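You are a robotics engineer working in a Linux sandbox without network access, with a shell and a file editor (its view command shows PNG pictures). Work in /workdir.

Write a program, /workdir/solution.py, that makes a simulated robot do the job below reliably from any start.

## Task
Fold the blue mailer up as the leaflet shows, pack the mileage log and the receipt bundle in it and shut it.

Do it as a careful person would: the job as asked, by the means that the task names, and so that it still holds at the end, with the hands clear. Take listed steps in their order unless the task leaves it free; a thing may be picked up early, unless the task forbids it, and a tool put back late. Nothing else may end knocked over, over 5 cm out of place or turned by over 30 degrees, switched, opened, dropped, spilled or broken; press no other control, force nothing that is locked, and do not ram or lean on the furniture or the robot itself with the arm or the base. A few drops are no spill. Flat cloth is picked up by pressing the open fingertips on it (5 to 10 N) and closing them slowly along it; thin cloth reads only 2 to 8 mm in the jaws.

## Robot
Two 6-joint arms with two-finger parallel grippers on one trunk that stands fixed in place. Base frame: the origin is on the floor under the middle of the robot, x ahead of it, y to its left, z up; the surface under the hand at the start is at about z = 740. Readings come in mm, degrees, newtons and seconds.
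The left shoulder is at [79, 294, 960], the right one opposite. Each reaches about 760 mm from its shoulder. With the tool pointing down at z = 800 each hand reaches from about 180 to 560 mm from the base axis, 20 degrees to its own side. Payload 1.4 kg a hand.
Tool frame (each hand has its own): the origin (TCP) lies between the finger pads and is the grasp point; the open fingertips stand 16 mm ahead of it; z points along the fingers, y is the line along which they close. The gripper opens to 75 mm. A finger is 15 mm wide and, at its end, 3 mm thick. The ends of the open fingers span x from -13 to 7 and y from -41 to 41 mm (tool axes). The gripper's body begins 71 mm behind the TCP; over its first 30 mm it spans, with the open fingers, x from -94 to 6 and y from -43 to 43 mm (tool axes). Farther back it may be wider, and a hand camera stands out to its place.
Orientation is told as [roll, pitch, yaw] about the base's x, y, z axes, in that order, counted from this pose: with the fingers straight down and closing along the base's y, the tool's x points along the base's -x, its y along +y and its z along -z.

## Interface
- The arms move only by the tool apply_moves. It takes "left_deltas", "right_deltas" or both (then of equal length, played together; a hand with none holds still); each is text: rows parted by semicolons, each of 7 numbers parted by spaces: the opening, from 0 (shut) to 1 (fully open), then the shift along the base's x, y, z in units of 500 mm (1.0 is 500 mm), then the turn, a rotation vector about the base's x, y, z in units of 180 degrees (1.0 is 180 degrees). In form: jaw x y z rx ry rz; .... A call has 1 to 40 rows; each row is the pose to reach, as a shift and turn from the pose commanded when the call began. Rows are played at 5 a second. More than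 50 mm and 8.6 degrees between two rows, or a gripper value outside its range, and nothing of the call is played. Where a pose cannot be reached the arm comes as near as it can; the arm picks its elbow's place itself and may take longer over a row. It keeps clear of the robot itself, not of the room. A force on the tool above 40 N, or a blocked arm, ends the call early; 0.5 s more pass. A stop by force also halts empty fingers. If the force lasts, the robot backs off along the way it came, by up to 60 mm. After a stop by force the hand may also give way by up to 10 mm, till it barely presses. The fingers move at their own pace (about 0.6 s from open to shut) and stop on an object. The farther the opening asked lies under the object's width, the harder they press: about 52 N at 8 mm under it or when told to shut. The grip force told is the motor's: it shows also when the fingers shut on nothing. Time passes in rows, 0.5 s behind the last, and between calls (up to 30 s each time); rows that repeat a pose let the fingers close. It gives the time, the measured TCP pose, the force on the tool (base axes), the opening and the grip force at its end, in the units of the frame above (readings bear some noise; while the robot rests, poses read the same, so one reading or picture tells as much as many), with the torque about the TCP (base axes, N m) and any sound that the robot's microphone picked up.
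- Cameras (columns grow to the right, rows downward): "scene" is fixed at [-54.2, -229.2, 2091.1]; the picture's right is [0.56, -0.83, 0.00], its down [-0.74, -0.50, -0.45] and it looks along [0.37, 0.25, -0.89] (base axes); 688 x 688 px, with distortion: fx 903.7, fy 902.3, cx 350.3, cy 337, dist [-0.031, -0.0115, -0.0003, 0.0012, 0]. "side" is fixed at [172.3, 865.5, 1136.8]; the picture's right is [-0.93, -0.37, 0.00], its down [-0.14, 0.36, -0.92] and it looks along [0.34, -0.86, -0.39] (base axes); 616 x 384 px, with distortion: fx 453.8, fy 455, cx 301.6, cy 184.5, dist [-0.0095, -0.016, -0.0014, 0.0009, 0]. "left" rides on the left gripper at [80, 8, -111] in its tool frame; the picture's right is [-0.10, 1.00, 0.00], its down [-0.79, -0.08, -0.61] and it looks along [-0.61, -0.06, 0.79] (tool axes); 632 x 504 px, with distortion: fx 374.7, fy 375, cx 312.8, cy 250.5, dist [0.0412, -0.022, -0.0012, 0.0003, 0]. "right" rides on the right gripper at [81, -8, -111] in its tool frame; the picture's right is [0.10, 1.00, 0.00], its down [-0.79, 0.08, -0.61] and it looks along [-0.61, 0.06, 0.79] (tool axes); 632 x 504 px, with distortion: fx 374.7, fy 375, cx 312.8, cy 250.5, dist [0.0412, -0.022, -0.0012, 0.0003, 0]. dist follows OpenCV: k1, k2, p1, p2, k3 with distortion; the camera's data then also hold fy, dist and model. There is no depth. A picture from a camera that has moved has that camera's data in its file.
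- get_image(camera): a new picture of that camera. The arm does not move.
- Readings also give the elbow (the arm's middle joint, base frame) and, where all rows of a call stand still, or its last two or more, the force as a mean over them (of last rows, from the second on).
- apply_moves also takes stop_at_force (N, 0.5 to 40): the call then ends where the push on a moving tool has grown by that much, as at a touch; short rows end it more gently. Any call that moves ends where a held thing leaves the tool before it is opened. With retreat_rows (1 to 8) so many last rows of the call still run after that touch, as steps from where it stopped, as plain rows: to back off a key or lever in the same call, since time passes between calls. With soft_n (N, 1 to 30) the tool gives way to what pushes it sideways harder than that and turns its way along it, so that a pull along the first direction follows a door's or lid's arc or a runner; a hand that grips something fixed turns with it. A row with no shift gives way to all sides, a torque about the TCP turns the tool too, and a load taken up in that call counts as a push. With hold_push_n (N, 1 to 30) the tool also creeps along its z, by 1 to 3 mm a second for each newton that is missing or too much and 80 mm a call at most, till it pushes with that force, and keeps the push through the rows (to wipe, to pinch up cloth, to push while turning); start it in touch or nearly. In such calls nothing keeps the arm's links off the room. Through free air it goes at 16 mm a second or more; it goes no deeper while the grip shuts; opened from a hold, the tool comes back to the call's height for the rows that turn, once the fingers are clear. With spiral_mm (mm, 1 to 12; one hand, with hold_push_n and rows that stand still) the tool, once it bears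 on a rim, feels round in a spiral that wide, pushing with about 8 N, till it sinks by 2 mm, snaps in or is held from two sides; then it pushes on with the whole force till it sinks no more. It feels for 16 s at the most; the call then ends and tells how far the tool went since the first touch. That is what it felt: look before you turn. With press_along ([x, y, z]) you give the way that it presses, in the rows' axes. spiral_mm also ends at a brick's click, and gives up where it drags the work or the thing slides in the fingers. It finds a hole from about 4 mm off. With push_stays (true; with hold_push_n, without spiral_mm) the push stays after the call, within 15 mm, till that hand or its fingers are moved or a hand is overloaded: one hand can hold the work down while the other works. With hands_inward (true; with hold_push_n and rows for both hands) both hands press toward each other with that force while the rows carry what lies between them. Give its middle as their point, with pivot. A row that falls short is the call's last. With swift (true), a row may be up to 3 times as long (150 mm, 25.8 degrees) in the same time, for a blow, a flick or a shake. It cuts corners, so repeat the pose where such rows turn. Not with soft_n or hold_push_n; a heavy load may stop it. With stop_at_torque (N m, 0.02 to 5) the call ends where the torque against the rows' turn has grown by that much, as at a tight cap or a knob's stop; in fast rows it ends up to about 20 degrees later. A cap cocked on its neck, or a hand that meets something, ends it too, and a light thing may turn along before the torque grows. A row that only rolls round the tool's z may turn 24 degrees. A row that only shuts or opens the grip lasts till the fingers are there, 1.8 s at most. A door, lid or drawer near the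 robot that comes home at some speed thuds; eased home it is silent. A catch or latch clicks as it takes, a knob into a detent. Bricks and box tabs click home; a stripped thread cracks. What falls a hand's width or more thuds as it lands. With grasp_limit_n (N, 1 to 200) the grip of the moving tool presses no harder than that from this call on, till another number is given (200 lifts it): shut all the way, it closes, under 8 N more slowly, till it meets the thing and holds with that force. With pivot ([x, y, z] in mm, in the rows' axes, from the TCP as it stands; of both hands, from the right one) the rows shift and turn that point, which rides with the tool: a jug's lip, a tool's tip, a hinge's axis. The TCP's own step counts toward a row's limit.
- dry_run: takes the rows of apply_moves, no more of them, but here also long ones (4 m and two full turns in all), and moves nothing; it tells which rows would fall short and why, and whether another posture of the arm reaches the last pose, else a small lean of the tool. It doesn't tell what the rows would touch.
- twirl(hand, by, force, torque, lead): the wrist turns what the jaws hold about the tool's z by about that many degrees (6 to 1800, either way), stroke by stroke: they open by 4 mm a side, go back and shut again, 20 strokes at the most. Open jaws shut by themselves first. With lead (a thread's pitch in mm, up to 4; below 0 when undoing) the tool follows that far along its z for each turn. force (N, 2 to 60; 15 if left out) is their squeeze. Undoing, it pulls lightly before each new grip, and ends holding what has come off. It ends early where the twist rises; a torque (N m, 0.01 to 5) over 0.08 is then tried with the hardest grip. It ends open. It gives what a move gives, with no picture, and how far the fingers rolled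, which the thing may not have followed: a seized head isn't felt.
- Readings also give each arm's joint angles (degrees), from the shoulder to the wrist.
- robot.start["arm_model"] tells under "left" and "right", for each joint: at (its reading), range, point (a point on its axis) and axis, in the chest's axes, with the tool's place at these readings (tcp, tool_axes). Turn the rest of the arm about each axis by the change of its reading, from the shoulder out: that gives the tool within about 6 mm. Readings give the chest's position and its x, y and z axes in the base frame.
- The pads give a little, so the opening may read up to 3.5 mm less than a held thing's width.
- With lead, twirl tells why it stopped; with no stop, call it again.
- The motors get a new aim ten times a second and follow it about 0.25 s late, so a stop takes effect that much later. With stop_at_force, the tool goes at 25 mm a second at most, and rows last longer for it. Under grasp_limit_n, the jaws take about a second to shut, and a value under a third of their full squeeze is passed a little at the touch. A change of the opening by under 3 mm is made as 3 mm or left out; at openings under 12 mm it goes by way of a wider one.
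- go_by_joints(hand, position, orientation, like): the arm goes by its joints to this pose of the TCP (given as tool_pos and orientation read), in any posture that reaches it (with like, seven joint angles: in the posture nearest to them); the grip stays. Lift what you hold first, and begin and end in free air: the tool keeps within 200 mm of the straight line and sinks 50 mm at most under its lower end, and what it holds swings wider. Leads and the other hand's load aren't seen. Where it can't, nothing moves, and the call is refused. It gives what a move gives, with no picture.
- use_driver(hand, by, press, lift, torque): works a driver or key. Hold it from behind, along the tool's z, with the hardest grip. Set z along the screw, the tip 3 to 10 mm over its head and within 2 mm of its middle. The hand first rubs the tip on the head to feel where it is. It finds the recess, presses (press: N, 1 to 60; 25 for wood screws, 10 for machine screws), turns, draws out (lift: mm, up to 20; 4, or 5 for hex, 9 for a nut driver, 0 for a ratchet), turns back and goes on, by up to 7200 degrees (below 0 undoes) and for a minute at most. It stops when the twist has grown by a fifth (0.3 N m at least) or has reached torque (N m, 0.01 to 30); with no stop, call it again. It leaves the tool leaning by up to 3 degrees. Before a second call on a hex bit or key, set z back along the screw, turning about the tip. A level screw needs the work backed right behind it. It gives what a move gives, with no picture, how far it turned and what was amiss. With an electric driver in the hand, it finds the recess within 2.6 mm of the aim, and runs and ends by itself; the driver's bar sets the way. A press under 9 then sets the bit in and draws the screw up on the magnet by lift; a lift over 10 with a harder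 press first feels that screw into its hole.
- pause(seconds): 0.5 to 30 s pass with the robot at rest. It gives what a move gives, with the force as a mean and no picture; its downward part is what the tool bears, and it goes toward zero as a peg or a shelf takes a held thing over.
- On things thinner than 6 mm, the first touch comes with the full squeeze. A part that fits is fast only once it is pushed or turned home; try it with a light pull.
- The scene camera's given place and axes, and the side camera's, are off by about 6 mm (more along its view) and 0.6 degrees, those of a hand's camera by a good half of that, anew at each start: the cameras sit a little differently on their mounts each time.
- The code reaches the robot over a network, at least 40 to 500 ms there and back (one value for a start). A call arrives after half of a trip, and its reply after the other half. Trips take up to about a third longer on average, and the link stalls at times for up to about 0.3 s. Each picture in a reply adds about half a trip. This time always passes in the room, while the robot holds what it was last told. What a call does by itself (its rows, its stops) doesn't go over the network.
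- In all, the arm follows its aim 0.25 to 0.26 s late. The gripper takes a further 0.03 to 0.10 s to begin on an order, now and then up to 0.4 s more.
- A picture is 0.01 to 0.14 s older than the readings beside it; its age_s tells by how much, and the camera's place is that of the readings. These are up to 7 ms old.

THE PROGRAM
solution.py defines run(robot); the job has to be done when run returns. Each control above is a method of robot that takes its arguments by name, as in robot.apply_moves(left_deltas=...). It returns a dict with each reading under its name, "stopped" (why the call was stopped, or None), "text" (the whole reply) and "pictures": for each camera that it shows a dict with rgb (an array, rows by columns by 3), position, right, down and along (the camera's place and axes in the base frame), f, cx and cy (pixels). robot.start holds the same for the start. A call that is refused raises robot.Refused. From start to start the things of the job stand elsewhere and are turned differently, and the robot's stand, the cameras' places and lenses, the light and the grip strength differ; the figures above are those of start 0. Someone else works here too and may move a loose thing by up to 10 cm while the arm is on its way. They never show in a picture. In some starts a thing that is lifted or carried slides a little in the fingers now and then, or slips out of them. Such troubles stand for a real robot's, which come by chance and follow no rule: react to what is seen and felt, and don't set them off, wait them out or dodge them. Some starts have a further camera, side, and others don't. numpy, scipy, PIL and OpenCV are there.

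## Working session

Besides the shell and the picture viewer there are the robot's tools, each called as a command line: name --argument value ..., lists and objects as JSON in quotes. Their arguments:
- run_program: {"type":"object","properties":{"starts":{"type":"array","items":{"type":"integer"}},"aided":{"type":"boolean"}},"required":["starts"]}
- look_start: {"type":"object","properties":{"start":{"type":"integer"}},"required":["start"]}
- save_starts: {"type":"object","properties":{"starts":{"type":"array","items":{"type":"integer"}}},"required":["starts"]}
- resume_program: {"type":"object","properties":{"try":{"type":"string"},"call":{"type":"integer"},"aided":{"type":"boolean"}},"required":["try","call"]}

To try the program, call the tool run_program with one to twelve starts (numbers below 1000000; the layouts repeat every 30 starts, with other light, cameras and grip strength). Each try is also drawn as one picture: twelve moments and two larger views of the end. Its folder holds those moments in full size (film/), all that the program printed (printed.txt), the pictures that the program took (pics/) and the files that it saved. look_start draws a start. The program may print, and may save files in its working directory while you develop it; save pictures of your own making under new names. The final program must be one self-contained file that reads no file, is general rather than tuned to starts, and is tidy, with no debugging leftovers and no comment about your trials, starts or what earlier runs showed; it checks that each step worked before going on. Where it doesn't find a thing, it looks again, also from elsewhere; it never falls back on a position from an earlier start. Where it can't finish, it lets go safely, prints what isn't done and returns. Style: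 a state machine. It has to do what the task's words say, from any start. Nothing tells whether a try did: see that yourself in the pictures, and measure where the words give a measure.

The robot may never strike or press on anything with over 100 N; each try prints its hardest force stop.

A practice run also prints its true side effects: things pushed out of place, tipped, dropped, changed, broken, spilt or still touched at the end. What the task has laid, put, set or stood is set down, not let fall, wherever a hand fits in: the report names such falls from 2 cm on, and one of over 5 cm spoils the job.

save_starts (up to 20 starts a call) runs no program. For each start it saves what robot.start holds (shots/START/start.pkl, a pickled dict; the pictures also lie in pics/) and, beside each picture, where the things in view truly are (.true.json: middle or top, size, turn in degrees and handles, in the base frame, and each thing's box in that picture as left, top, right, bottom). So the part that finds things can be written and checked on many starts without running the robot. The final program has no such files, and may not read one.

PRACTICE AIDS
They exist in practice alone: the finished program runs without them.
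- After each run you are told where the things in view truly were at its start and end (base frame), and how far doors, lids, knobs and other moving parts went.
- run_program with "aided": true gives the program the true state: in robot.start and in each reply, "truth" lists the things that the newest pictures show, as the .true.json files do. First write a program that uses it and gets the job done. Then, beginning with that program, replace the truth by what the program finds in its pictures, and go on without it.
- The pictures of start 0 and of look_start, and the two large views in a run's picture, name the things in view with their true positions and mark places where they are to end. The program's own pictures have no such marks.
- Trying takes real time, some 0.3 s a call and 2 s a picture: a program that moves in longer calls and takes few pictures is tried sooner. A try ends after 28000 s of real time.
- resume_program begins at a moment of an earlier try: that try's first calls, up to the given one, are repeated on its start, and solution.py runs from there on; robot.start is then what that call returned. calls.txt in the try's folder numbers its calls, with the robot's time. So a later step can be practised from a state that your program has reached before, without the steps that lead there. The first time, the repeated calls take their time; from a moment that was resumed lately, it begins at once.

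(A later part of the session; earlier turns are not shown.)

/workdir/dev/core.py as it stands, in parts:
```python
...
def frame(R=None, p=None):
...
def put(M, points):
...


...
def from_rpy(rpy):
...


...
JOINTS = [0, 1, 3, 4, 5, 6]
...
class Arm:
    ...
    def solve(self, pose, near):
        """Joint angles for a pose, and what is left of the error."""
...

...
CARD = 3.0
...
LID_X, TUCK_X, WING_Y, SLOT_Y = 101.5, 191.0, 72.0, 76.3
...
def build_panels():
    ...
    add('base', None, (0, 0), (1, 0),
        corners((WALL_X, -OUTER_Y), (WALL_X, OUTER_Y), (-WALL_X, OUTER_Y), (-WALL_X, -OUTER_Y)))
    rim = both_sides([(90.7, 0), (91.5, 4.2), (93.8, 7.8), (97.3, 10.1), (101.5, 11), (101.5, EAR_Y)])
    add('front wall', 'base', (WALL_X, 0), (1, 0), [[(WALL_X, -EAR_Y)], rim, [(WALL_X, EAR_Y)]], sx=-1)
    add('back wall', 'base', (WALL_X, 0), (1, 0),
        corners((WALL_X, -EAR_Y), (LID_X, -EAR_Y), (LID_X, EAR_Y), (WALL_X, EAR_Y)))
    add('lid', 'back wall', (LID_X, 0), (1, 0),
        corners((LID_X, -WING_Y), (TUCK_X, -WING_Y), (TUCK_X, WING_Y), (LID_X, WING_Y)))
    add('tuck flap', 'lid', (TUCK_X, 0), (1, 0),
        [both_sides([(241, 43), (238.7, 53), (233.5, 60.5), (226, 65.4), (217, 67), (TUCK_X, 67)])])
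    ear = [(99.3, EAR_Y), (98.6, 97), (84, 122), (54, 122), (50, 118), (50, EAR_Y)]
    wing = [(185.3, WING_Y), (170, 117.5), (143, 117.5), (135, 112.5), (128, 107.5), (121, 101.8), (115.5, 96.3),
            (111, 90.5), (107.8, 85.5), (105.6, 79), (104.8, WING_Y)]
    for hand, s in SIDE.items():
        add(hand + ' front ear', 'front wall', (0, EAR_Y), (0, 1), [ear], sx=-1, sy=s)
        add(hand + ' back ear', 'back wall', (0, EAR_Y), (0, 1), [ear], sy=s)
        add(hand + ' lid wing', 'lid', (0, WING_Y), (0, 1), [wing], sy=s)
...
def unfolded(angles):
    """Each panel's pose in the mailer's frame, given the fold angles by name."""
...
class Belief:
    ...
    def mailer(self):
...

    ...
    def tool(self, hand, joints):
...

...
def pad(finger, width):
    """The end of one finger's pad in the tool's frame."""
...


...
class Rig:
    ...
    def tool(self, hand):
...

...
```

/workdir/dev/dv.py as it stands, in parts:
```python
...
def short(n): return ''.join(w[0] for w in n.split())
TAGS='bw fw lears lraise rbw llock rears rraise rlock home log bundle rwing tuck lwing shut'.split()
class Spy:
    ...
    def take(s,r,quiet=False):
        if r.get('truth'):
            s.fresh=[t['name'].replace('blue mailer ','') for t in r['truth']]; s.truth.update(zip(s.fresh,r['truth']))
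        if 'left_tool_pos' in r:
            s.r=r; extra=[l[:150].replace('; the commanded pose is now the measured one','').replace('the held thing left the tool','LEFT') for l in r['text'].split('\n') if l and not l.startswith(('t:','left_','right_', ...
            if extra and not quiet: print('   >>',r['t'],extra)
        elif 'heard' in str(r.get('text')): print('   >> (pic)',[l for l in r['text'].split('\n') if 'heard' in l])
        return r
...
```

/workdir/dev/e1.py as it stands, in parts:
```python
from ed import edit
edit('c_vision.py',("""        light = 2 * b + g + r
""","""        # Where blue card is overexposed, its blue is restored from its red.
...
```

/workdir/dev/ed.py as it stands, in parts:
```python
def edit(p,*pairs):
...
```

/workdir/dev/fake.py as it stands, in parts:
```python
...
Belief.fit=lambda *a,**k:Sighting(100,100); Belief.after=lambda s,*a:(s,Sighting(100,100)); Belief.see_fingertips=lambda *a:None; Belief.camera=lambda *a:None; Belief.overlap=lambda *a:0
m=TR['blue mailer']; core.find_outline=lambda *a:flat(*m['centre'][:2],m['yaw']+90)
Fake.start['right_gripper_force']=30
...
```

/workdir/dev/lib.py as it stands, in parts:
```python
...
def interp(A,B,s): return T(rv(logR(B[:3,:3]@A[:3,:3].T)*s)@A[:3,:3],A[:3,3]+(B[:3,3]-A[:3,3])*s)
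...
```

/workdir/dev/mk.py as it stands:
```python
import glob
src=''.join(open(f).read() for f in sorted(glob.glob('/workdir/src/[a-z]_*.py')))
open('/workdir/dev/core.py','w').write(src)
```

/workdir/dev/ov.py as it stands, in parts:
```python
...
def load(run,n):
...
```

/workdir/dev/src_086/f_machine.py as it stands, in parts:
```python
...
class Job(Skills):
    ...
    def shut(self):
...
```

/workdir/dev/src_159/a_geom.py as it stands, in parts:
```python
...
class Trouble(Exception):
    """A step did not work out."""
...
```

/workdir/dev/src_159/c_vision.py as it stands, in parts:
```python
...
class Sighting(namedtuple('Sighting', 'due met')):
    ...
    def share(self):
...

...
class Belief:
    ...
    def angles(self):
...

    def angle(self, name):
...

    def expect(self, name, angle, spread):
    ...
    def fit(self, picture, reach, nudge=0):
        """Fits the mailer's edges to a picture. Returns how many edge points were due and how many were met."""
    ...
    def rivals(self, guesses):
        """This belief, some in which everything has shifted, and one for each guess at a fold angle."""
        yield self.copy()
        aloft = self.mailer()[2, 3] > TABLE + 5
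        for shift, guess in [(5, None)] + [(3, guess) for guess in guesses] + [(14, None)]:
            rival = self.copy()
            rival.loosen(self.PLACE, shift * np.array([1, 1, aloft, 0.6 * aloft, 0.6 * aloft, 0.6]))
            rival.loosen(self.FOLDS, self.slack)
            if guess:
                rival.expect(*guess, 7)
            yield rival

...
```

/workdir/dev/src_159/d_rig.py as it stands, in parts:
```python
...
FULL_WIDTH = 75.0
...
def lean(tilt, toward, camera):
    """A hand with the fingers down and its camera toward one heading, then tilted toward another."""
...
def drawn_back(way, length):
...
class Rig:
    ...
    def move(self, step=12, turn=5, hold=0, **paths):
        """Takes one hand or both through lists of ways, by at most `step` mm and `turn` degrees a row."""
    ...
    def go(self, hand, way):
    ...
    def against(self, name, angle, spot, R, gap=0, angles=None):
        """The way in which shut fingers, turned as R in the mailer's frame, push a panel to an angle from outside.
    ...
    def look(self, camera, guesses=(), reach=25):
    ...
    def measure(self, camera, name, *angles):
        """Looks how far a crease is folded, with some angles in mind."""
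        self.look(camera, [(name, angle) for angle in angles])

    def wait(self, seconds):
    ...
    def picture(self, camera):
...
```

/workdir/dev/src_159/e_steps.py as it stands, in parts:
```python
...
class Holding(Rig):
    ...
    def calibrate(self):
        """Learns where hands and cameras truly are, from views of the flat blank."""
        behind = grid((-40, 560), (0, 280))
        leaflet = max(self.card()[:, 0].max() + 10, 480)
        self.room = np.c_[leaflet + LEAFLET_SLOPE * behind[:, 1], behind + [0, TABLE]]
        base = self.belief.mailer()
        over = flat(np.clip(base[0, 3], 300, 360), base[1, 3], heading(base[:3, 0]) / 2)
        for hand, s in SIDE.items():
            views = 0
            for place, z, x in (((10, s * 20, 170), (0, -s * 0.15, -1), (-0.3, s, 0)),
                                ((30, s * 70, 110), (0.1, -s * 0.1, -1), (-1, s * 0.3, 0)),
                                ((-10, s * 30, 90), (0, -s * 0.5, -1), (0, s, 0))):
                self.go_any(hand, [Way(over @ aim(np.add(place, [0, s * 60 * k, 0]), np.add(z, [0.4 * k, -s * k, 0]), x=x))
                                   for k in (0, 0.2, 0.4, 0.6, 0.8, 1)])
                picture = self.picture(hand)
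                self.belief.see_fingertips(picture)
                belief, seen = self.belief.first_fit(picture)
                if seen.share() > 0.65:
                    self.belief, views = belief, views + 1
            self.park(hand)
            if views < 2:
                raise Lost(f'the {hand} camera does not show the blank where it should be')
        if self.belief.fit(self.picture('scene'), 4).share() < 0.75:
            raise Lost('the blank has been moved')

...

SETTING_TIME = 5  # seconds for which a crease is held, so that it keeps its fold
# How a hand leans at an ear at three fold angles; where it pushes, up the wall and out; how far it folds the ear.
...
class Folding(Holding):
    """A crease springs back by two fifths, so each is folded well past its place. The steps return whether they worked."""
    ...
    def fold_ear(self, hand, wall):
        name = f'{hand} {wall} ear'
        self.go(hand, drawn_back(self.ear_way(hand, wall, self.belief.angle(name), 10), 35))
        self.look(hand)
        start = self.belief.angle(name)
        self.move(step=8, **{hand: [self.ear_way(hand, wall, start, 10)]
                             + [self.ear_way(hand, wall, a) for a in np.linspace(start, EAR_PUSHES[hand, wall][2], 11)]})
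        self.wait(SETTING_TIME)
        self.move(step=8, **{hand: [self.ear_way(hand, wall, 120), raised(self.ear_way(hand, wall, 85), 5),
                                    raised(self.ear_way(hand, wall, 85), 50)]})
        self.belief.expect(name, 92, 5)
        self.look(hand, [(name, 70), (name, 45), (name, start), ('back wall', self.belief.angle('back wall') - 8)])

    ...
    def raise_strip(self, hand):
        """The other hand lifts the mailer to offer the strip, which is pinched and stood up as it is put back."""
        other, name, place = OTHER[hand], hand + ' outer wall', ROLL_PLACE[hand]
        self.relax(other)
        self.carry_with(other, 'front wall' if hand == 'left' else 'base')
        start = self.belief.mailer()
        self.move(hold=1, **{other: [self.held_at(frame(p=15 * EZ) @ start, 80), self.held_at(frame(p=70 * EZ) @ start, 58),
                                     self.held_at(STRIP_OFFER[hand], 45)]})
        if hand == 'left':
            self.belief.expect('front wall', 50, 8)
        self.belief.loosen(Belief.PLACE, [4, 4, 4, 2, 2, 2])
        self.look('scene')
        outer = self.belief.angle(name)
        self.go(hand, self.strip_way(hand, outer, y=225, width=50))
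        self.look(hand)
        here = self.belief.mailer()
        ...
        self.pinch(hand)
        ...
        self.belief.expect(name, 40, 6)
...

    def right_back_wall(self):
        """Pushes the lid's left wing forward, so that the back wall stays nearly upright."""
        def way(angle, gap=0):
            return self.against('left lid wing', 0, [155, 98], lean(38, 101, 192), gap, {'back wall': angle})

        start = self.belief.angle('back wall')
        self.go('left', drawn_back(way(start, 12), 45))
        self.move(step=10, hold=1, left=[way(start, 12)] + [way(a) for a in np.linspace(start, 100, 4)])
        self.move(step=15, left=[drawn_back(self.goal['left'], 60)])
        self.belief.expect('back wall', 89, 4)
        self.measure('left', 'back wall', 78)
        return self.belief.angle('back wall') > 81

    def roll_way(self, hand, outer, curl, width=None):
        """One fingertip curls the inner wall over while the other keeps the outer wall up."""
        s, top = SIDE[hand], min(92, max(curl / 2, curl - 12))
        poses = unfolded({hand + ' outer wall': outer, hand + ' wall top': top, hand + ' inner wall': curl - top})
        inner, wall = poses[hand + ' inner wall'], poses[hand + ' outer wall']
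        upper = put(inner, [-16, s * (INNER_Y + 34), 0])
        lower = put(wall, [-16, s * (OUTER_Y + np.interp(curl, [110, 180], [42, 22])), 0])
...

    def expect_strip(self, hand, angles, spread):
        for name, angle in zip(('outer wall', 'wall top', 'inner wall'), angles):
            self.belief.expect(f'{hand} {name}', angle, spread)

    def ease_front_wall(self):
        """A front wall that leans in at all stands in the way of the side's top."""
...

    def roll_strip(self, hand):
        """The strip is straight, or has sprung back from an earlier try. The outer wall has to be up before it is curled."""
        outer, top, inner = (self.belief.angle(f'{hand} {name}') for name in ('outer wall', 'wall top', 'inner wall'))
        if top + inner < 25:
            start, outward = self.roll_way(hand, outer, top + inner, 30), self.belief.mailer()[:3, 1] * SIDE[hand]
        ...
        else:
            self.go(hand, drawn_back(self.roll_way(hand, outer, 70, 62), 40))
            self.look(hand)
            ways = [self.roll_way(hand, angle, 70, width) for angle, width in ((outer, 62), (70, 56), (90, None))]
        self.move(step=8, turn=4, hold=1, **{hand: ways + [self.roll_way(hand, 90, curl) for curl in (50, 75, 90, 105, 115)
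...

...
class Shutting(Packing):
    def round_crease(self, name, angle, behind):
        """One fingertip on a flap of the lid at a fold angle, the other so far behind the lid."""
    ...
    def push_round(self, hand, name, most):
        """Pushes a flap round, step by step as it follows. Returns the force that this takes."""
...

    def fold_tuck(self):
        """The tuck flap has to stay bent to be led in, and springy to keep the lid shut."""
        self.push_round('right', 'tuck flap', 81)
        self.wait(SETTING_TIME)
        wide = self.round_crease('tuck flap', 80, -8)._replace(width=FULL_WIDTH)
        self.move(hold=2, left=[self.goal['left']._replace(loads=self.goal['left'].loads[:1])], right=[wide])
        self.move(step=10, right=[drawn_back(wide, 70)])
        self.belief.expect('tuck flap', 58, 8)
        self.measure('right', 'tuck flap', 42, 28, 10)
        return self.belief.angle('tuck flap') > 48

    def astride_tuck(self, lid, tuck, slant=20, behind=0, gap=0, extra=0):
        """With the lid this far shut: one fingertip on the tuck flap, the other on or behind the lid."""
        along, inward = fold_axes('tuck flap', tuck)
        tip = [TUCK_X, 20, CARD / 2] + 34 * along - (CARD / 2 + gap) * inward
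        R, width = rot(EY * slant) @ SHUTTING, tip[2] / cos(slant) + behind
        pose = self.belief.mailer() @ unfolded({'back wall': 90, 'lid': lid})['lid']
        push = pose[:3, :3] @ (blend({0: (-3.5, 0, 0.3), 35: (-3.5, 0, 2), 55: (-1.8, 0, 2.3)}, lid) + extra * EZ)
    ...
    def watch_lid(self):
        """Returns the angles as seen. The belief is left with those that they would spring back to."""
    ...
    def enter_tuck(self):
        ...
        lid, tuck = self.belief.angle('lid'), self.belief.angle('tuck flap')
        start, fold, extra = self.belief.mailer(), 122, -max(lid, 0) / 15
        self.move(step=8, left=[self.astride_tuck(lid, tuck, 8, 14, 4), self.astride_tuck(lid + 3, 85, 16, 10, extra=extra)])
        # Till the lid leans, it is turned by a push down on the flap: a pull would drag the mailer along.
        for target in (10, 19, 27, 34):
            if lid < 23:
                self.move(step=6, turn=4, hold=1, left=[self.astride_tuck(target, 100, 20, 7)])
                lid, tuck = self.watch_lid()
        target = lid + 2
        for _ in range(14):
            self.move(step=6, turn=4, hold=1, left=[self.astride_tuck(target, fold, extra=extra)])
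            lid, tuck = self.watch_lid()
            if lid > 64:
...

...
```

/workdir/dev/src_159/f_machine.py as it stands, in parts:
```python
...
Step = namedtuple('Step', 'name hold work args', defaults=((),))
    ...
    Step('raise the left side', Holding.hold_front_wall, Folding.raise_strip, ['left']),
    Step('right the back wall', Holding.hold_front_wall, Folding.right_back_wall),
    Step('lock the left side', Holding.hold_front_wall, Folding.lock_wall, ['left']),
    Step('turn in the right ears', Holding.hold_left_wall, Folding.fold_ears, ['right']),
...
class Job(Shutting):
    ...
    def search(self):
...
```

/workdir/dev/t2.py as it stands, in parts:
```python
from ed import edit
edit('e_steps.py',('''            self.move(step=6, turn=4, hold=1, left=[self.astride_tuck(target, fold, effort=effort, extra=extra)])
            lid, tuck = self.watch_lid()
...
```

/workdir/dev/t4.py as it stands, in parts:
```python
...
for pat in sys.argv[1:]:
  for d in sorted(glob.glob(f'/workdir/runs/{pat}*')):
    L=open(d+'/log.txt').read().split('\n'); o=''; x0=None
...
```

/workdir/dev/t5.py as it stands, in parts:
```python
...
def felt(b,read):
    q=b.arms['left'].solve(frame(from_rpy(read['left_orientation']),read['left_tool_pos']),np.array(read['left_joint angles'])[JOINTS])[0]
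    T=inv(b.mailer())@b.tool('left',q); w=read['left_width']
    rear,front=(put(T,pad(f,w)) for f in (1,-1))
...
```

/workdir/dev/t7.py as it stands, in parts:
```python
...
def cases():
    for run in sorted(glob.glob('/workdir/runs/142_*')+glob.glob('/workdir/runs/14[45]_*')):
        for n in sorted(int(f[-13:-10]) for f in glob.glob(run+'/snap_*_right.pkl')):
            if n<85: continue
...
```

```bash
cd /workdir; python3 - <<'E'
import glob,re
rows=[]
for d in sorted(glob.glob('runs/1[1-9]*_start*')):
    try: t=open(d+'/log.txt').read()
    except: continue
    if '[rbw]' not in t or '[lraise]' not in t: continue
    def val(tag,k):
        m=re.search(r'\['+tag+r'\].*?\b'+k+r'=(-?\d+)',t); return m and int(m[1])
    seg=t[t.index('CP pre_rbw'):t.index('[rbw]')]
    m=re.findall(r'look \d+ left.*? bw=(\d+).*?TRUE.*? bw=(\d+)',seg)
    b=lambda tag:(lambda m:m and eval(m[1]))(re.search(r'\['+tag+r'\].*?box (\[.*?\])',t))
    a,c=b('rbw'),b('llock')
    rows.append((val('rbw','bw') or 0,d.split('/')[1].replace('start',''),val('lraise','bw'),m[-1][0] if m else '-',t.count('!! llock'),c and round(((a[0]-c[0])**2+(a[1]-c[1])**2)**.5),len(re.findall('seat left',t))))
for r in sorted(rows): print(r[0],r[1],'from',r[2],'seen',r[3],'trouble',r[4],'moved',r[5],'seats',r[6],end=' | ')
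E
```

```text
87 142_52 from 77 seen 88 trouble 0 moved 3 seats 1 | 87 152_55 from 77 seen 88 trouble 0 moved 3 seats 1 | 88 122_46 from 72 seen 89 trouble 0 moved 2 seats 1 | 88 152_61 from 76 seen 89 trouble 0 moved 1 seats 1 | 88 159_77 from 77 seen 89 trouble 0 moved 2 seats 1 | 89 111_29 from 79 seen 90 trouble 0 moved 4 seats 1 | 89 122_44 from 77 seen 90 trouble 0 moved 1 seats 1 | 89 142_33 from 76 seen 89 trouble 0 moved 2 seats 1 | 89 152_56 from 74 seen 90 trouble 0 moved 3 seats 1 | 89 159_75 from 78 seen 89 trouble 0 moved 1 seats 1 | 90 111_19 from 74 seen 91 trouble 0 moved 1 seats 1 | 90 111_26 from 76 seen 90 trouble 0 moved 5 seats 2 | 90 111_9 from 76 seen 90 trouble 0 moved 5 seats 1 | 90 122_32 from 79 seen 91 trouble 0 moved 3 seats 1 | 90 122_34 from 78 seen 90 trouble 0 moved 1 seats 1 | 90 122_37 from 75 seen 91 trouble 0 moved 2 seats 1 | 90 122_38 from 78 seen 91 trouble 0 moved 1 seats 1 | 90 122_41 from 75 seen 91 trouble 0 moved 3 seats 1 | 90 122_42 from 77 seen 91 trouble 0 moved 1 seats 2 | 90 142_35 from 78 seen 90 trouble 0 moved 4 seats 1 | 90 142_47 from 78 seen 91 trouble 0 moved 3 seats 1 | 90 142_49 from 73 seen 91 trouble 0 moved 3 seats 1 | 90 152_57 from 77 seen 91 trouble 0 moved 3 seats 1 | 90 152_58 from 77 seen 91 trouble 0 moved 5 seats 1 | 90 152_60 from 78 seen 91 trouble 0 moved 3 seats 2 | 90 152_62 from 80 seen 90 trouble 0 moved 1 seats 1 | 90 152_63 from 79 seen 90 trouble 0 moved 2 seats 1 | 90 152_66 from 77 seen 91 trouble 0 moved 3 seats 1 | 90 159_68 from 77 seen 91 trouble 0 moved 1 seats 1 | 90 159_69 from 73 seen 90 trouble 0 moved 4 seats 1 | 90 159_70 from 76 seen 91 trouble 0 moved 3 seats 1 | 90 159_71 from 76 seen 91 trouble 0 moved 5 seats 1 | 90 159_73 from 78 seen 90 trouble 0 moved 4 seats 1 | 90 159_76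 from 79 seen 90 trouble 0 moved 1 seats 1 | 91 111_15 from 77 seen 91 trouble 0 moved 2 seats 1 | 91 111_24 from 76 seen 91 trouble 0 moved 1 seats 1 | 91 111_28 from 82 seen 92 trouble 0 moved 3 seats 1 | 91 114_28 from 84 seen 92 trouble 0 moved 3 seats 1 | 91 122_36 from 80 seen 91 trouble 0 moved 1 seats 1 | 91 122_43 from 76 seen 91 trouble 0 moved 2 seats 1 | 91 142_39 from 77 seen 91 trouble 0 moved 3 seats 1 | 91 142_45 from 79 seen 92 trouble 0 moved 1 seats 1 | 91 142_51 from 78 seen 91 trouble 0 moved 4 seats 1 | 91 142_53 from 80 seen 92 trouble 0 moved 3 seats 1 | 91 142_54 from 82 seen 92 trouble 0 moved 1 seats 1 | 91 152_65 from 79 seen 91 trouble 0 moved 2 seats 1 | 91 159_67 from 79 seen 91 trouble 0 moved 3 seats 1 | 92 111_18 from 79 seen 93 trouble 0 moved 4 seats 1 | 92 122_40 from 82 seen 93 trouble 0 moved 4 seats 1 | 92 142_48 from 80 seen 93 trouble 0 moved 7 seats 2 | 92 142_50 from 80 seen 92 trouble 0 moved 3 seats 2 | 92 152_59 from 83 seen 92 trouble 0 moved 4 seats 1 | 92 159_78 from 77 seen 92 trouble 0 moved 4 seats 1 | 93 159_72 from 81 seen 93 trouble 5 moved None seats 0 | 
```

```bash
cd /workdir; grep -A7 "def crease_moment" src/b_mailer.py; for n in 67 68 75; do echo == $n; awk '/CP pre_shut /,/TROUBLE|\[shut/' runs/159_start$n/log.txt | sed 's/fw=[0-9]* bw=[0-9]* //g; s/[lr][fb]e=[0-9]* //g; s/[lr][oil]w=[0-9]* //g; s/[lr]wt=[0-9]* //g' | cut -c1-170 | head -14; done; python3 dev/sheet.py -r 159_start68 -s 80 95 -c right -n 4 -w 400
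```

```text
def crease_moment(name, angle):
    """N mm that it takes to fold a crease this far."""
    length = {'wall': 160 if 'outer' not in name and 'inner' not in name else 92, 'lid': 144, 'flap': 134, 'ear': 49,
              'wing': 80, 'top': 88}[name.split()[-1]]
    return 1.3 * length * max(0, min(1, angle / 15))
== 67
CP pre_shut call 321 t 657.5
  look 80 right 119/153 at [389.9 144.2 741.5] 9 tilt 0 tf=53 | TRUE box [393, 132, 741] 8 tilt 0 tf=54 
  look 81 left 62/72 at [392.9 139.4 741.5] 8 tilt 0 tf=55 | TRUE box [393, 132, 741] 8 tilt 0 tf=54 
  watch seen 18/96 true 15/96 [392.6 136.3] [393. 132.] w 44.5 F [1.7, 0.0, 3.5]
  watch seen 23/95 true 26/96 [392.4 136.2] [393. 132.] w 44.5 F [1.5, -0.2, 3.4]
  watch seen 36/88 true 36/94 [392.8 138.5] [393. 132.] w 44.5 F [0.9, -0.4, 3.0]
  watch seen 58/82 true 56/90 [402.8 140.4] [405. 134.] w 32.0 F [1.0, 0.3, 1.9]
!! shut work work>work>shut_lid>enter_tuck call 338 snap 90
[TROUBLE] t=678 box [405, 134, 741] 5 tilt 0 l=56 tf=89 rwt=95
== 68
CP pre_shut call 332 t 712.7
  look 82 right 90/104 at [389.  147.2 741.5] 9 tilt 0 tf=68 | TRUE box [381, 130, 741] 9 tilt 0 tf=68 
  look 83 left 75/86 at [391.3 132.8 741.5] 9 tilt 0 tf=68 | TRUE box [381, 130, 741] 9 tilt 0 tf=68 
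  watch seen 6/103 true 8/110 [388.9 143.5] [381. 130.] w 44.0 F [1.1, -0.1, 0.7]
  watch seen 10/109 true 10/116 [387.9 146.4] [380. 133.] w 44.2 F [2.9, -0.7, 2.1]
  watch seen 14/112 true 14/120 [383.6 149.7] [375. 137.] w 44.0 F [1.5, -0.3, 2.9]
  watch seen 14/119 true 14/120 [374.8 151. ] [365. 138.] w 44.3 F [1.3, 0.1, 2.5]
   >> 735.5 ['stopped in row 6 (left hand): LEFT']
  watch seen -4/139 true -2/141 [356.7 149.9] [348. 139.] w 33.1 F [-5.4, -0.4, 0.5]
  watch seen -10/135 true -4/139 [330.8 151.2] [315. 140.] w 34.2 F [-0.5, 0.4, -2.0]
  watch seen -3/121 true -4/137 [320.5 161.7] [281. 147.] w 35.8 F [-1.4, -0.6, -1.5]
  watch seen 18/116 true -4/137 [306.3 164.4] [269. 155.] w 35.8 F [0.6, -0.5, -1.6]
!! shut work work>work>shut_lid>enter_tuck call 362 snap 100
[TROUBLE] t=745 box [269, 155, 747] 12 tilt 5 l=-4 tf=137 riw=88
== 75
CP pre_shut call 317 t 651.0
  look 80 right 112/146 at [394.2 138.1 741.5] 8 tilt 0 tf=55 | TRUE box [394, 139, 741] 9 tilt 0 tf=56 
  look 81 left 76/81 at [394.2 138.  741.5] 8 tilt 0 tf=57 | TRUE box [394, 139, 741] 9 tilt 0 bw=90 tf=56 
  watch seen 16/100 true 13/98 [395.3 139. ] [394. 139.] w 44.9 F [1.4, -0.5, 3.4]
  watch seen 19/99 true 22/99 [395.6 138.8] [394. 139.] w 44.5 F [0.6, -1.2, 3.7]
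  watch seen 30/95 true 29/99 [395.4 138.9] [394. 139.] w 44.5 F [0.0, -0.7, 2.5]
  watch seen 40/111 true 37/117 [395.5 138.8] [394. 139.] w 32.4 F [-1.2, 0.6, 4.7]
  watch seen 40/121 true 37/125 [394.9 138.9] [394. 139.] w 29.2 F [-2.3, 1.1, 4.6]
  watch seen 47/124 true 44/129 [395.9 139.4] [395. 139.] w 30.0 F [-0.8, -0.4, 3.4]
  watch seen 56/124 true 53/129 [396.8 139.5] [396. 139.] w 30.0 F [-0.2, 0.6, 2.8]
  watch seen 62/124 true 60/130 [398.3 138.9] [399. 139.] w 30.0 F [-1.0, 0.7, 3.5]
  watch seen 67/124 true 66/130 [401.8 138.3] [403. 139.] w 30.0 F [-0.3, 0.7, 2.0]
[shut] t=715 box [401, 139, 741] 9 tilt 0 l=92 tf=88 rwt=95
/workdir/runs/159_start68
```

View /workdir/pics/v.png

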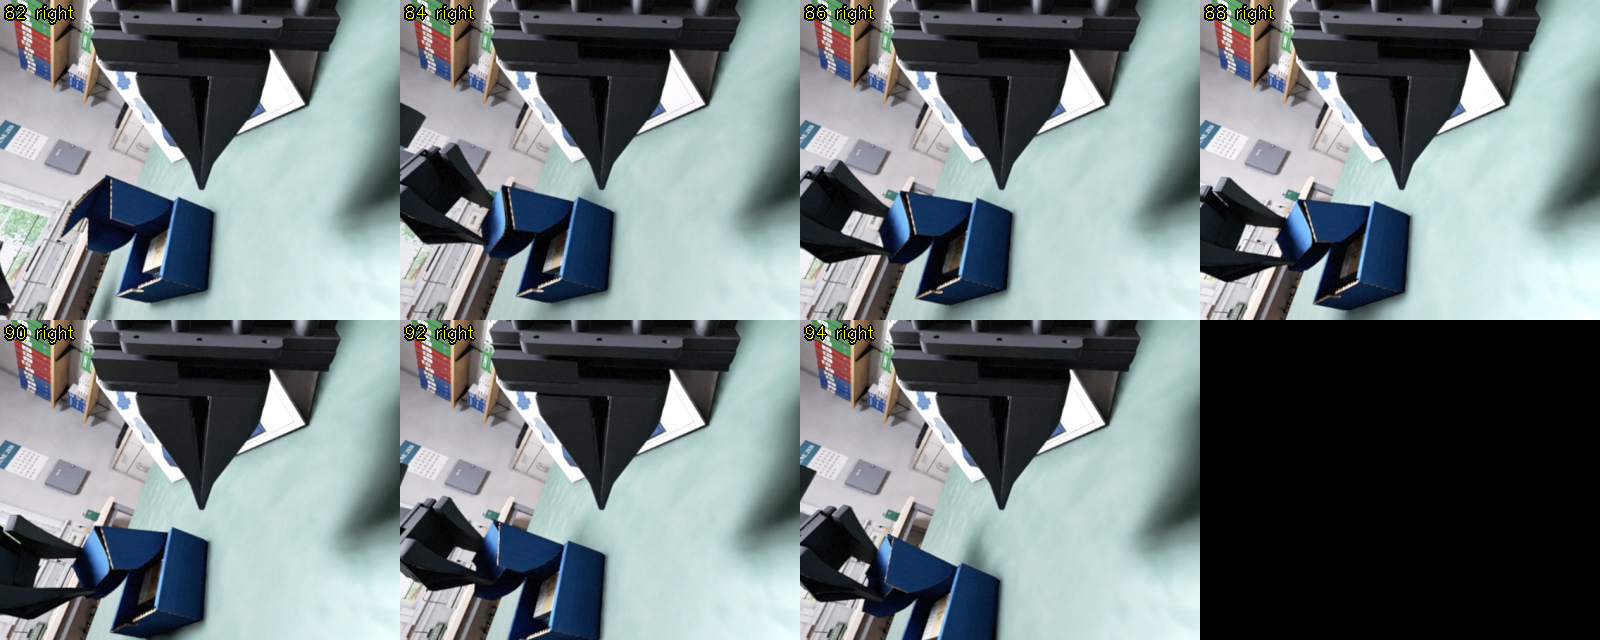

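```bash
cd /workdir; awk '/def astride_tuck/,/def felt_lid/' dev/e_steps_147.py | head -14; awk '/def enter_tuck/,/def press_lid/' dev/e_steps_147.py; python3 dev/t4.py 143 144 145 146 147 148 149 150 151 | cut -c1-200; cd dev; cat > t20.py <<'E'
import sys,glob,pickle,numpy as np
from core import *
from ov import load
np.set_printoptions(precision=0,suppress=True)
for pat in sys.argv[1:]:
  for run in sorted(glob.glob(f'/workdir/runs/{pat}*')):
    fs=sorted(glob.glob(run+'/snap_*_right.pkl')); out=[]
    for f in fs[-22:]:
        p=pickle.load(open(f,'rb')); T=p['truth']; r=p['read']
        if 'lid' not in T or T['tuck flap']['now']<85 or not 25<r['left_width']<50 or T['lid']['now']>60: continue
        if len(out)>=5: break
        _,pic,b=load(run,int(f.split('snap_')[1][:3]))
        q=b.arms['left'].solve(frame(from_rpy(r['left_orientation']),r['left_tool_pos']),np.array(r['left_joint angles'])[JOINTS])[0]
        if not out: B0=b.mailer(); c0=np.array(T['blue mailer']['centre'],float); b0=b
        B=frame(p=(np.array(T['blue mailer']['centre'])-c0)*[1,1,0])@B0
        L=B@unfolded({'back wall':90,'lid':T['lid']['now']})['lid']; tool=b0.tool('left',q)
        fr,re_=(put(inv(L)@tool,pad(k,r['left_width']))-[TUCK_X,0,CARD/2] for k in(-1,1))
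        out.append(f"{T['lid']['now']:.0f}/{T['tuck flap']['now']:.0f} f({-fr[0]:.0f},{fr[2]:.0f}) r{re_[2]:.0f} F{r['left_ft_force'][0]:.1f},{r['left_ft_force'][2]:.1f}")
    if out: print(run.split('/')[-1].replace('start',''),' | '.join(out))
E
python3 t20.py 159_
```

```text
    def astride_tuck(self, lid, tuck, slant=20, behind=0, gap=0, lever=34, extra=(0, 0, 0)):
        """With the lid this far shut: one fingertip on the tuck flap, the other on or behind the lid."""
        along, inward = fold_axes('tuck flap', tuck)
        tip = [TUCK_X, 20, CARD / 2] + lever * along - (CARD / 2 + gap) * inward
        R, width = rot(EY * slant) @ SHUTTING, tip[2] / cos(slant) + behind
        mailer, pose = self.belief.mailer(), unfolded({'back wall': 90, 'lid': lid})['lid']
        push = pose[:3, :3] @ blend({0: (-3.5, 0, 0.3), 35: (-3.5, 0, 2), 55: (-1.8, 0, 2.3)}, lid) + extra
        return Way(mailer @ pose @ frame(R, tip - R @ pad(-1, width)), width, [] if gap else [(mailer[:3, :3] @ push, TIP)])

    def felt_lid(self):
    def enter_tuck(self):
        """Turns the lid down with the tuck flap held just so far in that it passes the front wall."""
        self.go('right', self.at([-65, -175, 70], lean(30, -105, -105), 60))
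        self.look('right')
        self.go('left', drawn_back(self.astride_tuck(self.belief.angle('lid'), self.belief.angle('tuck flap'), 8, 14), 35))
        self.look('left')
        lid, tuck = self.belief.angle('lid'), self.belief.angle('tuck flap')
        self.move(step=8, left=[self.astride_tuck(lid, tuck, 8, 14, 4), self.astride_tuck(lid + 3, 85, 16, 10, 0.1)])
        start, target, fold, lever, extra, squeezed = self.belief.mailer(), max(lid + 3, 10), 122, 34, np.zeros(3), False
        for _ in range(16):
            # Till the lid leans, it is turned by a push down on the flap alone: a pull would drag the mailer along.
            way = (self.astride_tuck(target, fold, lever=lever, extra=extra) if squeezed
                   else self.astride_tuck(target, max(100, tuck), behind=7, extra=extra))
            before = self.belief.mailer()
            self.move(step=6, turn=4, hold=1, left=[way])
            lid, tuck = self.watch_lid()
            if lid > 50 and tuck < 100 or apart(self.belief.mailer(), start)[0] > 80:
                break
            if lid > 64:
                return
            slid = (inv(before) @ self.belief.mailer())[0, 3]
            extra = np.clip(extra + [-slid / 8, 0, (lid - target) / 12], [-2, 0, -3], [2, 0, 1.5])
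            if not squeezed:
                squeezed = lid > 17
                target = lid if squeezed else lid + 8
            else:
                fold += 0.8 * max(0, 119 - tuck)
                lever = min(lever + 0.4 * max(0, tuck - 128), 44)
                if lid < 30 or tuck > 112:
                    target = min(target + 9, lid + 12, 66)
        raise Trouble('the lid does not come down')

    def press_lid(self):
143_52 free 32 
144_52 free 125 8/109 10/114-4 12/118-8 3/132(12/125)-7 11/134 12/136(24/123)-12 16/140-7 9/142(42/108)-32 7/144(43/111)-7 4/145(46/121)-9 11/146(50/122) 18/149(50/128) 29/147(57/127) 41/144(67/127) !
145_35 free 124 9/108 13/111 9/128-5 18/130 27/130 36/129 48/128 60/126 61/130 61/130 61/130 61/130 61/130 61/130 61/130 61/130 !! 47/91+7 52/98+28 57/94(31/158)+36 56/81(37/138)-3 59/80-4 !! 47/91+12
146_52 free 69 
147_52 free 68 10/105 12/111 13/115 13/120 13/122 13/123 13/126 -2/121(-13/140)-15 -3/141(-22/151)-10 !! !! !! !! !! 
148_35 free 74 9/108 7/117 7/122 8/124 7/128 6/131 6/136 6/137 5/141 3/142 0/146 -2/149 -2/150 -2/151 -2/151 -3/152 !! !! !! !! !! 
149_52 free 63 12/103 13/107 17/110 11/127-6 19/129-3 26/131-6 35/132-8 47/130-8 60/127-7 71/123-3 END 92
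150_35 free 58 13/100 22/100 20/116-3 30/122 40/122 50/122 58/122 67/122 !! !! !! !! !! 
151_48 Traceback (most recent call last):
  File "/workdir/dev/t20.py", line 12, in <module>
    _,pic,b=load(run,int(f.split('snap_')[1][:3]))
            ~~~~^^^^^^^^^^^^^^^^^^^^^^^^^^^^^^^^^^
  File "/workdir/dev/ov.py", line 12, in load
    if pic.name in HANDS: b.last_joints={pic.name:pic.joints+30}
                                                  ~~~~~~~~~~^~~
TypeError: unsupported operand type(s) for +: 'NoneType' and 'int'
```

```bash
cd /workdir/dev; sed -i "s/if 'lid' not in T or/if p['tag'] or 'lid' not in T or/; s/for f in fs\[-22:\]:/for f in fs[8:]:/" t20.py; python3 t20.py 159_ 153 154 155 156
```

```text
159_67 15/96 f(1,33) r-6 F1.7,3.5 | 26/96 f(-0,34) r-5 F1.5,3.4 | 36/94 f(-2,33) r-4 F0.9,3.0 | 56/90 f(-4,23) r-1 F1.0,1.9
159_68 8/110 f(9,41) r-1 F1.1,0.7 | 10/116 f(15,45) r2 F2.9,2.1 | 14/120 f(18,47) r3 F1.5,2.9 | 14/120 f(26,48) r4 F1.3,2.5 | -2/141 f(36,36) r3 F-5.4,0.5
159_69 12/100 f(5,38) r-3 F1.7,2.5 | 14/104 f(9,45) r2 F5.0,2.9 | 20/107 f(11,46) r3 F1.1,3.7 | 22/120 f(17,35) r3 F-1.2,4.0 | 34/128 f(19,33) r3 F-0.2,4.7
159_70 11/102 f(6,36) r-5 F-0.2,1.9 | 15/105 f(10,43) r1 F0.7,2.4 | 23/105 f(10,44) r2 F2.0,1.9 | 30/105 f(10,44) r2 F0.9,2.2 | 30/115 f(13,31) r1 F-3.2,4.6
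159_71 9/107 f(8,42) r1 F0.6,2.7 | 15/112 f(11,43) r1 F4.4,2.9 | 21/113 f(13,44) r1 F1.5,2.0 | 21/129 f(20,33) r1 F-1.2,3.7 | 31/131 f(22,33) r1 F1.0,5.0
159_73 10/105 f(6,39) r-2 F1.4,3.1 | 16/108 f(9,41) r-1 F2.1,1.7 | 22/108 f(9,41) r-1 F1.1,3.1 | 30/108 f(9,41) r-1 F2.2,2.3 | 34/121 f(14,29) r-2 F-2.0,3.9
159_75 13/98 f(3,34) r-7 F1.4,3.4 | 22/99 f(3,35) r-5 F0.6,3.7 | 29/99 f(4,40) r-0 F0.0,2.5 | 37/117 f(11,30) r1 F-1.2,4.7 | 37/125 f(15,27) r1 F-2.3,4.6
159_76 14/98 f(3,33) r-7 F0.4,2.1 | 24/99 f(3,34) r-5 F1.6,3.7 | 29/114 f(11,32) r1 F0.1,4.7 | 36/132 f(17,31) r2 F-0.6,3.7 | 46/130 f(19,29) r1 F-0.4,3.2
159_77 10/106 f(7,39) r-2 F0.1,2.2 | 14/110 f(11,46) r3 F1.5,2.3 | 19/113 f(13,47) r3 F1.5,3.4 | 26/113 f(13,46) r2 F0.2,2.3 | 27/126 f(17,32) r2 F-2.7,4.0
159_78 13/102 f(3,34) r-6 F1.2,3.9 | 20/104 f(5,37) r-3 F1.5,4.0 | 27/103 f(6,41) r1 F0.6,2.9 | 32/122 f(14,31) r0 F2.4,5.2 | 42/126 f(16,30) r1 F-0.6,4.2
154_66 57/127 f(18,33) r1 F-0.1,6.1
155_65 56/132 f(18,35) r3 F1.6,3.5
```

```bash
cd /workdir/dev; python3 - <<'E'
from ed import edit
edit('c_vision.py',
("and one for each guess at a fold angle.","and one for each guess at fold angles."),
("for shift, guess in [(5, None)] + [(3, guess) for guess in guesses] + [(14, None)]:","for shift, guess in [(5, {})] + [(3, guess) for guess in guesses] + [(14, {})]:"),
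("""            if guess:
                rival.expect(*guess, 7)
""","""            for name, angle in guess.items():
                rival.expect(name, angle, 7)
"""))
edit('d_rig.py',("[(name, angle) for angle in angles]","[{name: angle} for angle in angles]"))
edit('e_steps.py',
("""        if self.belief.fit(self.picture('scene'), 4).share() < 0.75:
""","""        seen = self.belief.fit(self.picture('scene'), 4)
        if seen.met < 0.8 * seen.due - 20:
"""),
("[(name, 70), (name, 45), (name, start), ('back wall', self.belief.angle('back wall') - 8)]","[{name: 70}, {name: 45}, {name: start}, {'back wall': self.belief.angle('back wall') - 8}]"),
(("    def right_back_wall","    def roll_way"),'''    def right_back_wall(self):
        """Pushes the lid's left wing forward till the back wall stays nearly upright.
        Short of that its ear stands in the way of the strip, beyond it the wing does."""
        def way(angle, gap=0):
            return self.against('left lid wing', 0, [155, 98], lean(38, 101, 192), gap, {'back wall': angle})

        for farthest in (95, 98, 102):
            start = self.belief.angle('back wall')
            if start > 85:
                return
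            self.go('left', drawn_back(way(start, 12), 45))
            self.move(step=10, hold=1, left=[way(start, 12)] + [way(a) for a in np.linspace(start, farthest, 4)])
            self.move(step=15, left=[drawn_back(self.goal['left'], 60)])
            self.belief.expect('back wall', 87, 4)
            self.measure('left', 'back wall', 78)
        if self.belief.angle('back wall') < 81:
            raise Trouble('the back wall does not stay upright')

'''),
(("    def roll_strip","        if top + inner < 25:"),'''    def strip_angles(self, hand):
        return [self.belief.angle(f'{hand} {name}') for name in STRIP]

    def view_strip(self, hand):
        """How far an earlier try has curled the strip."""
        self.go(hand, drawn_back(self.roll_way(hand, self.strip_angles(hand)[0], 70, 62), 40))
        self.look(hand, [{hand + ' wall top': angle, hand + ' inner wall': angle} for angle in (5, 28)])

    def roll_strip(self, hand):
        """The strip is straight, or has sprung back from an earlier try. The outer wall has to be up before it is curled."""
        outer, top, inner = self.strip_angles(hand)
'''),
("""            self.go(hand, drawn_back(self.roll_way(hand, outer, 70, 62), 40))
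            self.look(hand)
""","""            self.go(hand, drawn_back(self.roll_way(hand, outer, 70, 62), 40))
"""),
("zip(('outer wall', 'wall top', 'inner wall'), angles)","zip(STRIP, angles)"),
("SETTING_TIME = 5 ","STRIP = ('outer wall', 'wall top', 'inner wall')\nSETTING_TIME = 5 "),
("""            if hand == 'left':
                self.ease_front_wall()
""","""            if self.belief.angle(hand + ' inner wall') > 12:
                self.view_strip(hand)
            if hand == 'left':
                self.right_back_wall()
                self.ease_front_wall()
"""),
(("    def fold_tuck","    def astride_tuck"),'''    def fold_tuck(self):
        """The tuck flap has to stay bent to be led in, and springy to keep the lid shut."""
        most = 70
        for _ in range(3):
            self.push_round('right', 'tuck flap', most)
            self.wait(SETTING_TIME)
            wide = self.round_crease('tuck flap', 80, -8)._replace(width=FULL_WIDTH)
            self.move(hold=2, left=[self.goal['left']._replace(loads=self.goal['left'].loads[:1])], right=[wide])
            self.move(step=10, right=[drawn_back(wide, 70)])
            self.belief.expect('tuck flap', 55, 8)
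            self.measure('right', 'tuck flap', 42, 28, 10)
            if self.belief.angle('tuck flap') > 53:
                return True
            most += min(15, (58 - self.belief.angle('tuck flap')) / 0.6)
        return False

'''),
(("        # Till the lid leans","        for _ in range(14)"),'''        # Till the lid leans, it is turned by a push down on the flap: a pull would drag the mailer along.
        # A stiff flap turns it readily, and is squeezed before the lid runs ahead.
        for target in (10, 19, 27, 34):
            self.move(step=6, turn=4, hold=1, left=[self.astride_tuck(target, 100, 20, 5)])
            lid, tuck = self.watch_lid()
            if lid > np.interp(tuck, [96, 103], [14, 23]):
                break
        target, fold = lid + 2, np.interp(tuck, [105, 120], [122, 114])
'''),
("start, fold, extra = self.belief.mailer(), 122, -max(lid, 0) / 15","start, extra = self.belief.mailer(), -max(lid, 0) / 15"))
edit('f_machine.py',("    Step('right the back wall', Holding.hold_front_wall, Folding.right_back_wall),\n",""))
E
sed -i "s/lraise rbw llock/lraise llock/" dv.py; grep -n "rbw\|right_back_wall\|guesses" fake.py; python3 mk.py; python3 fake.py 3 | tail -4 | cut -c1-200; awk '/def enter_tuck/,/def press_lid/' ../src/e_steps.py
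```

```text
lwing t=690  L [ 35.9 115.8 130.8] q[-20  39 102  65  43  56]:   R [-46.5 -42.   11. ] q[ 59  51  86  35  83 -27]: fw=-2f rlw=3b gap 39
shut t=756 gap 555
The mailer is folded, packed and shut.
cpu 6.9
    def enter_tuck(self):
        """Turns the lid down with the tuck flap held just so far in that it passes the front wall."""
        self.face_lid()
        self.look('right')
        self.go('left', drawn_back(self.astride_tuck(self.belief.angle('lid'), self.belief.angle('tuck flap'), 8, 14), 35))
        self.look('left')
        lid, tuck = self.belief.angle('lid'), self.belief.angle('tuck flap')
        start, extra = self.belief.mailer(), -max(lid, 0) / 15
        self.move(step=8, left=[self.astride_tuck(lid, tuck, 8, 14, 4), self.astride_tuck(lid + 3, 85, 16, 10, extra=extra)])
        # Till the lid leans, it is turned by a push down on the flap: a pull would drag the mailer along.
        # A stiff flap turns it readily, and is squeezed before the lid runs ahead.
        for target in (10, 19, 27, 34):
            self.move(step=6, turn=4, hold=1, left=[self.astride_tuck(target, 100, 20, 5)])
            lid, tuck = self.watch_lid()
            if lid > np.interp(tuck, [96, 103], [14, 23]):
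                break
        target, fold = lid + 2, np.interp(tuck, [105, 120], [122, 114])
        for _ in range(14):
            self.move(step=6, turn=4, hold=1, left=[self.astride_tuck(target, fold, extra=extra)])
            lid, tuck = self.watch_lid()
            if lid > 64:
                return
            if lid > 52 and tuck < 100 or apart(self.belief.mailer(), start)[0] > 80:
                break
            fold += 0.8 * (np.clip(tuck, 119, 128) - tuck)
            extra = np.clip(extra + (target - lid + 2) / 20, -2, 2)
            if lid < 30 or tuck > 112:
                target = min(target + 9, lid + 14, 66)
        raise Trouble('the lid does not come down')

    def press_lid(self):
```

```bash
cd /workdir; ls; cat solution.py; cat dev/exp.py; wc -l src/*.py; cp -r src dev/src_160; cd dev; python3 mk.py; python3 fake.py 3 | tail -5
```

```text
bo
dev
last
lg
ll
pics
runs
shots
solution.py
src
start0
import sys; sys.path.insert(0,'/workdir/dev')
import exp
def run(robot):
    import io, contextlib, traceback
    with open('log.txt','w') as f, contextlib.redirect_stdout(f):
        try: exp.run(robot)
        except Exception: print(traceback.format_exc()[-700:])
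from dv import *
def run(robot):
    Dev(robot).run()
   165 src/a_geom.py
   147 src/b_mailer.py
   370 src/c_vision.py
    47 src/c_witems.py
   351 src/d_rig.py
   931 src/e_steps.py
   115 src/f_machine.py
  2126 total
tuck t=641  L [46.5 50.  93. ] q[ -9  40 110  44  42  71]: l=-2f llw=-2f  R [ 27.6 -52.2 210.4] q[ 46  29  74  49  68 -36]:  gap 87
lwing t=690  L [ 35.9 115.8 130.8] q[-20  39 102  65  43  56]:   R [-46.5 -42.   11. ] q[ 59  51  86  35  83 -27]: fw=-2f rlw=3b gap 39
shut t=756 gap 555
The mailer is folded, packed and shut.
cpu 6.4
```

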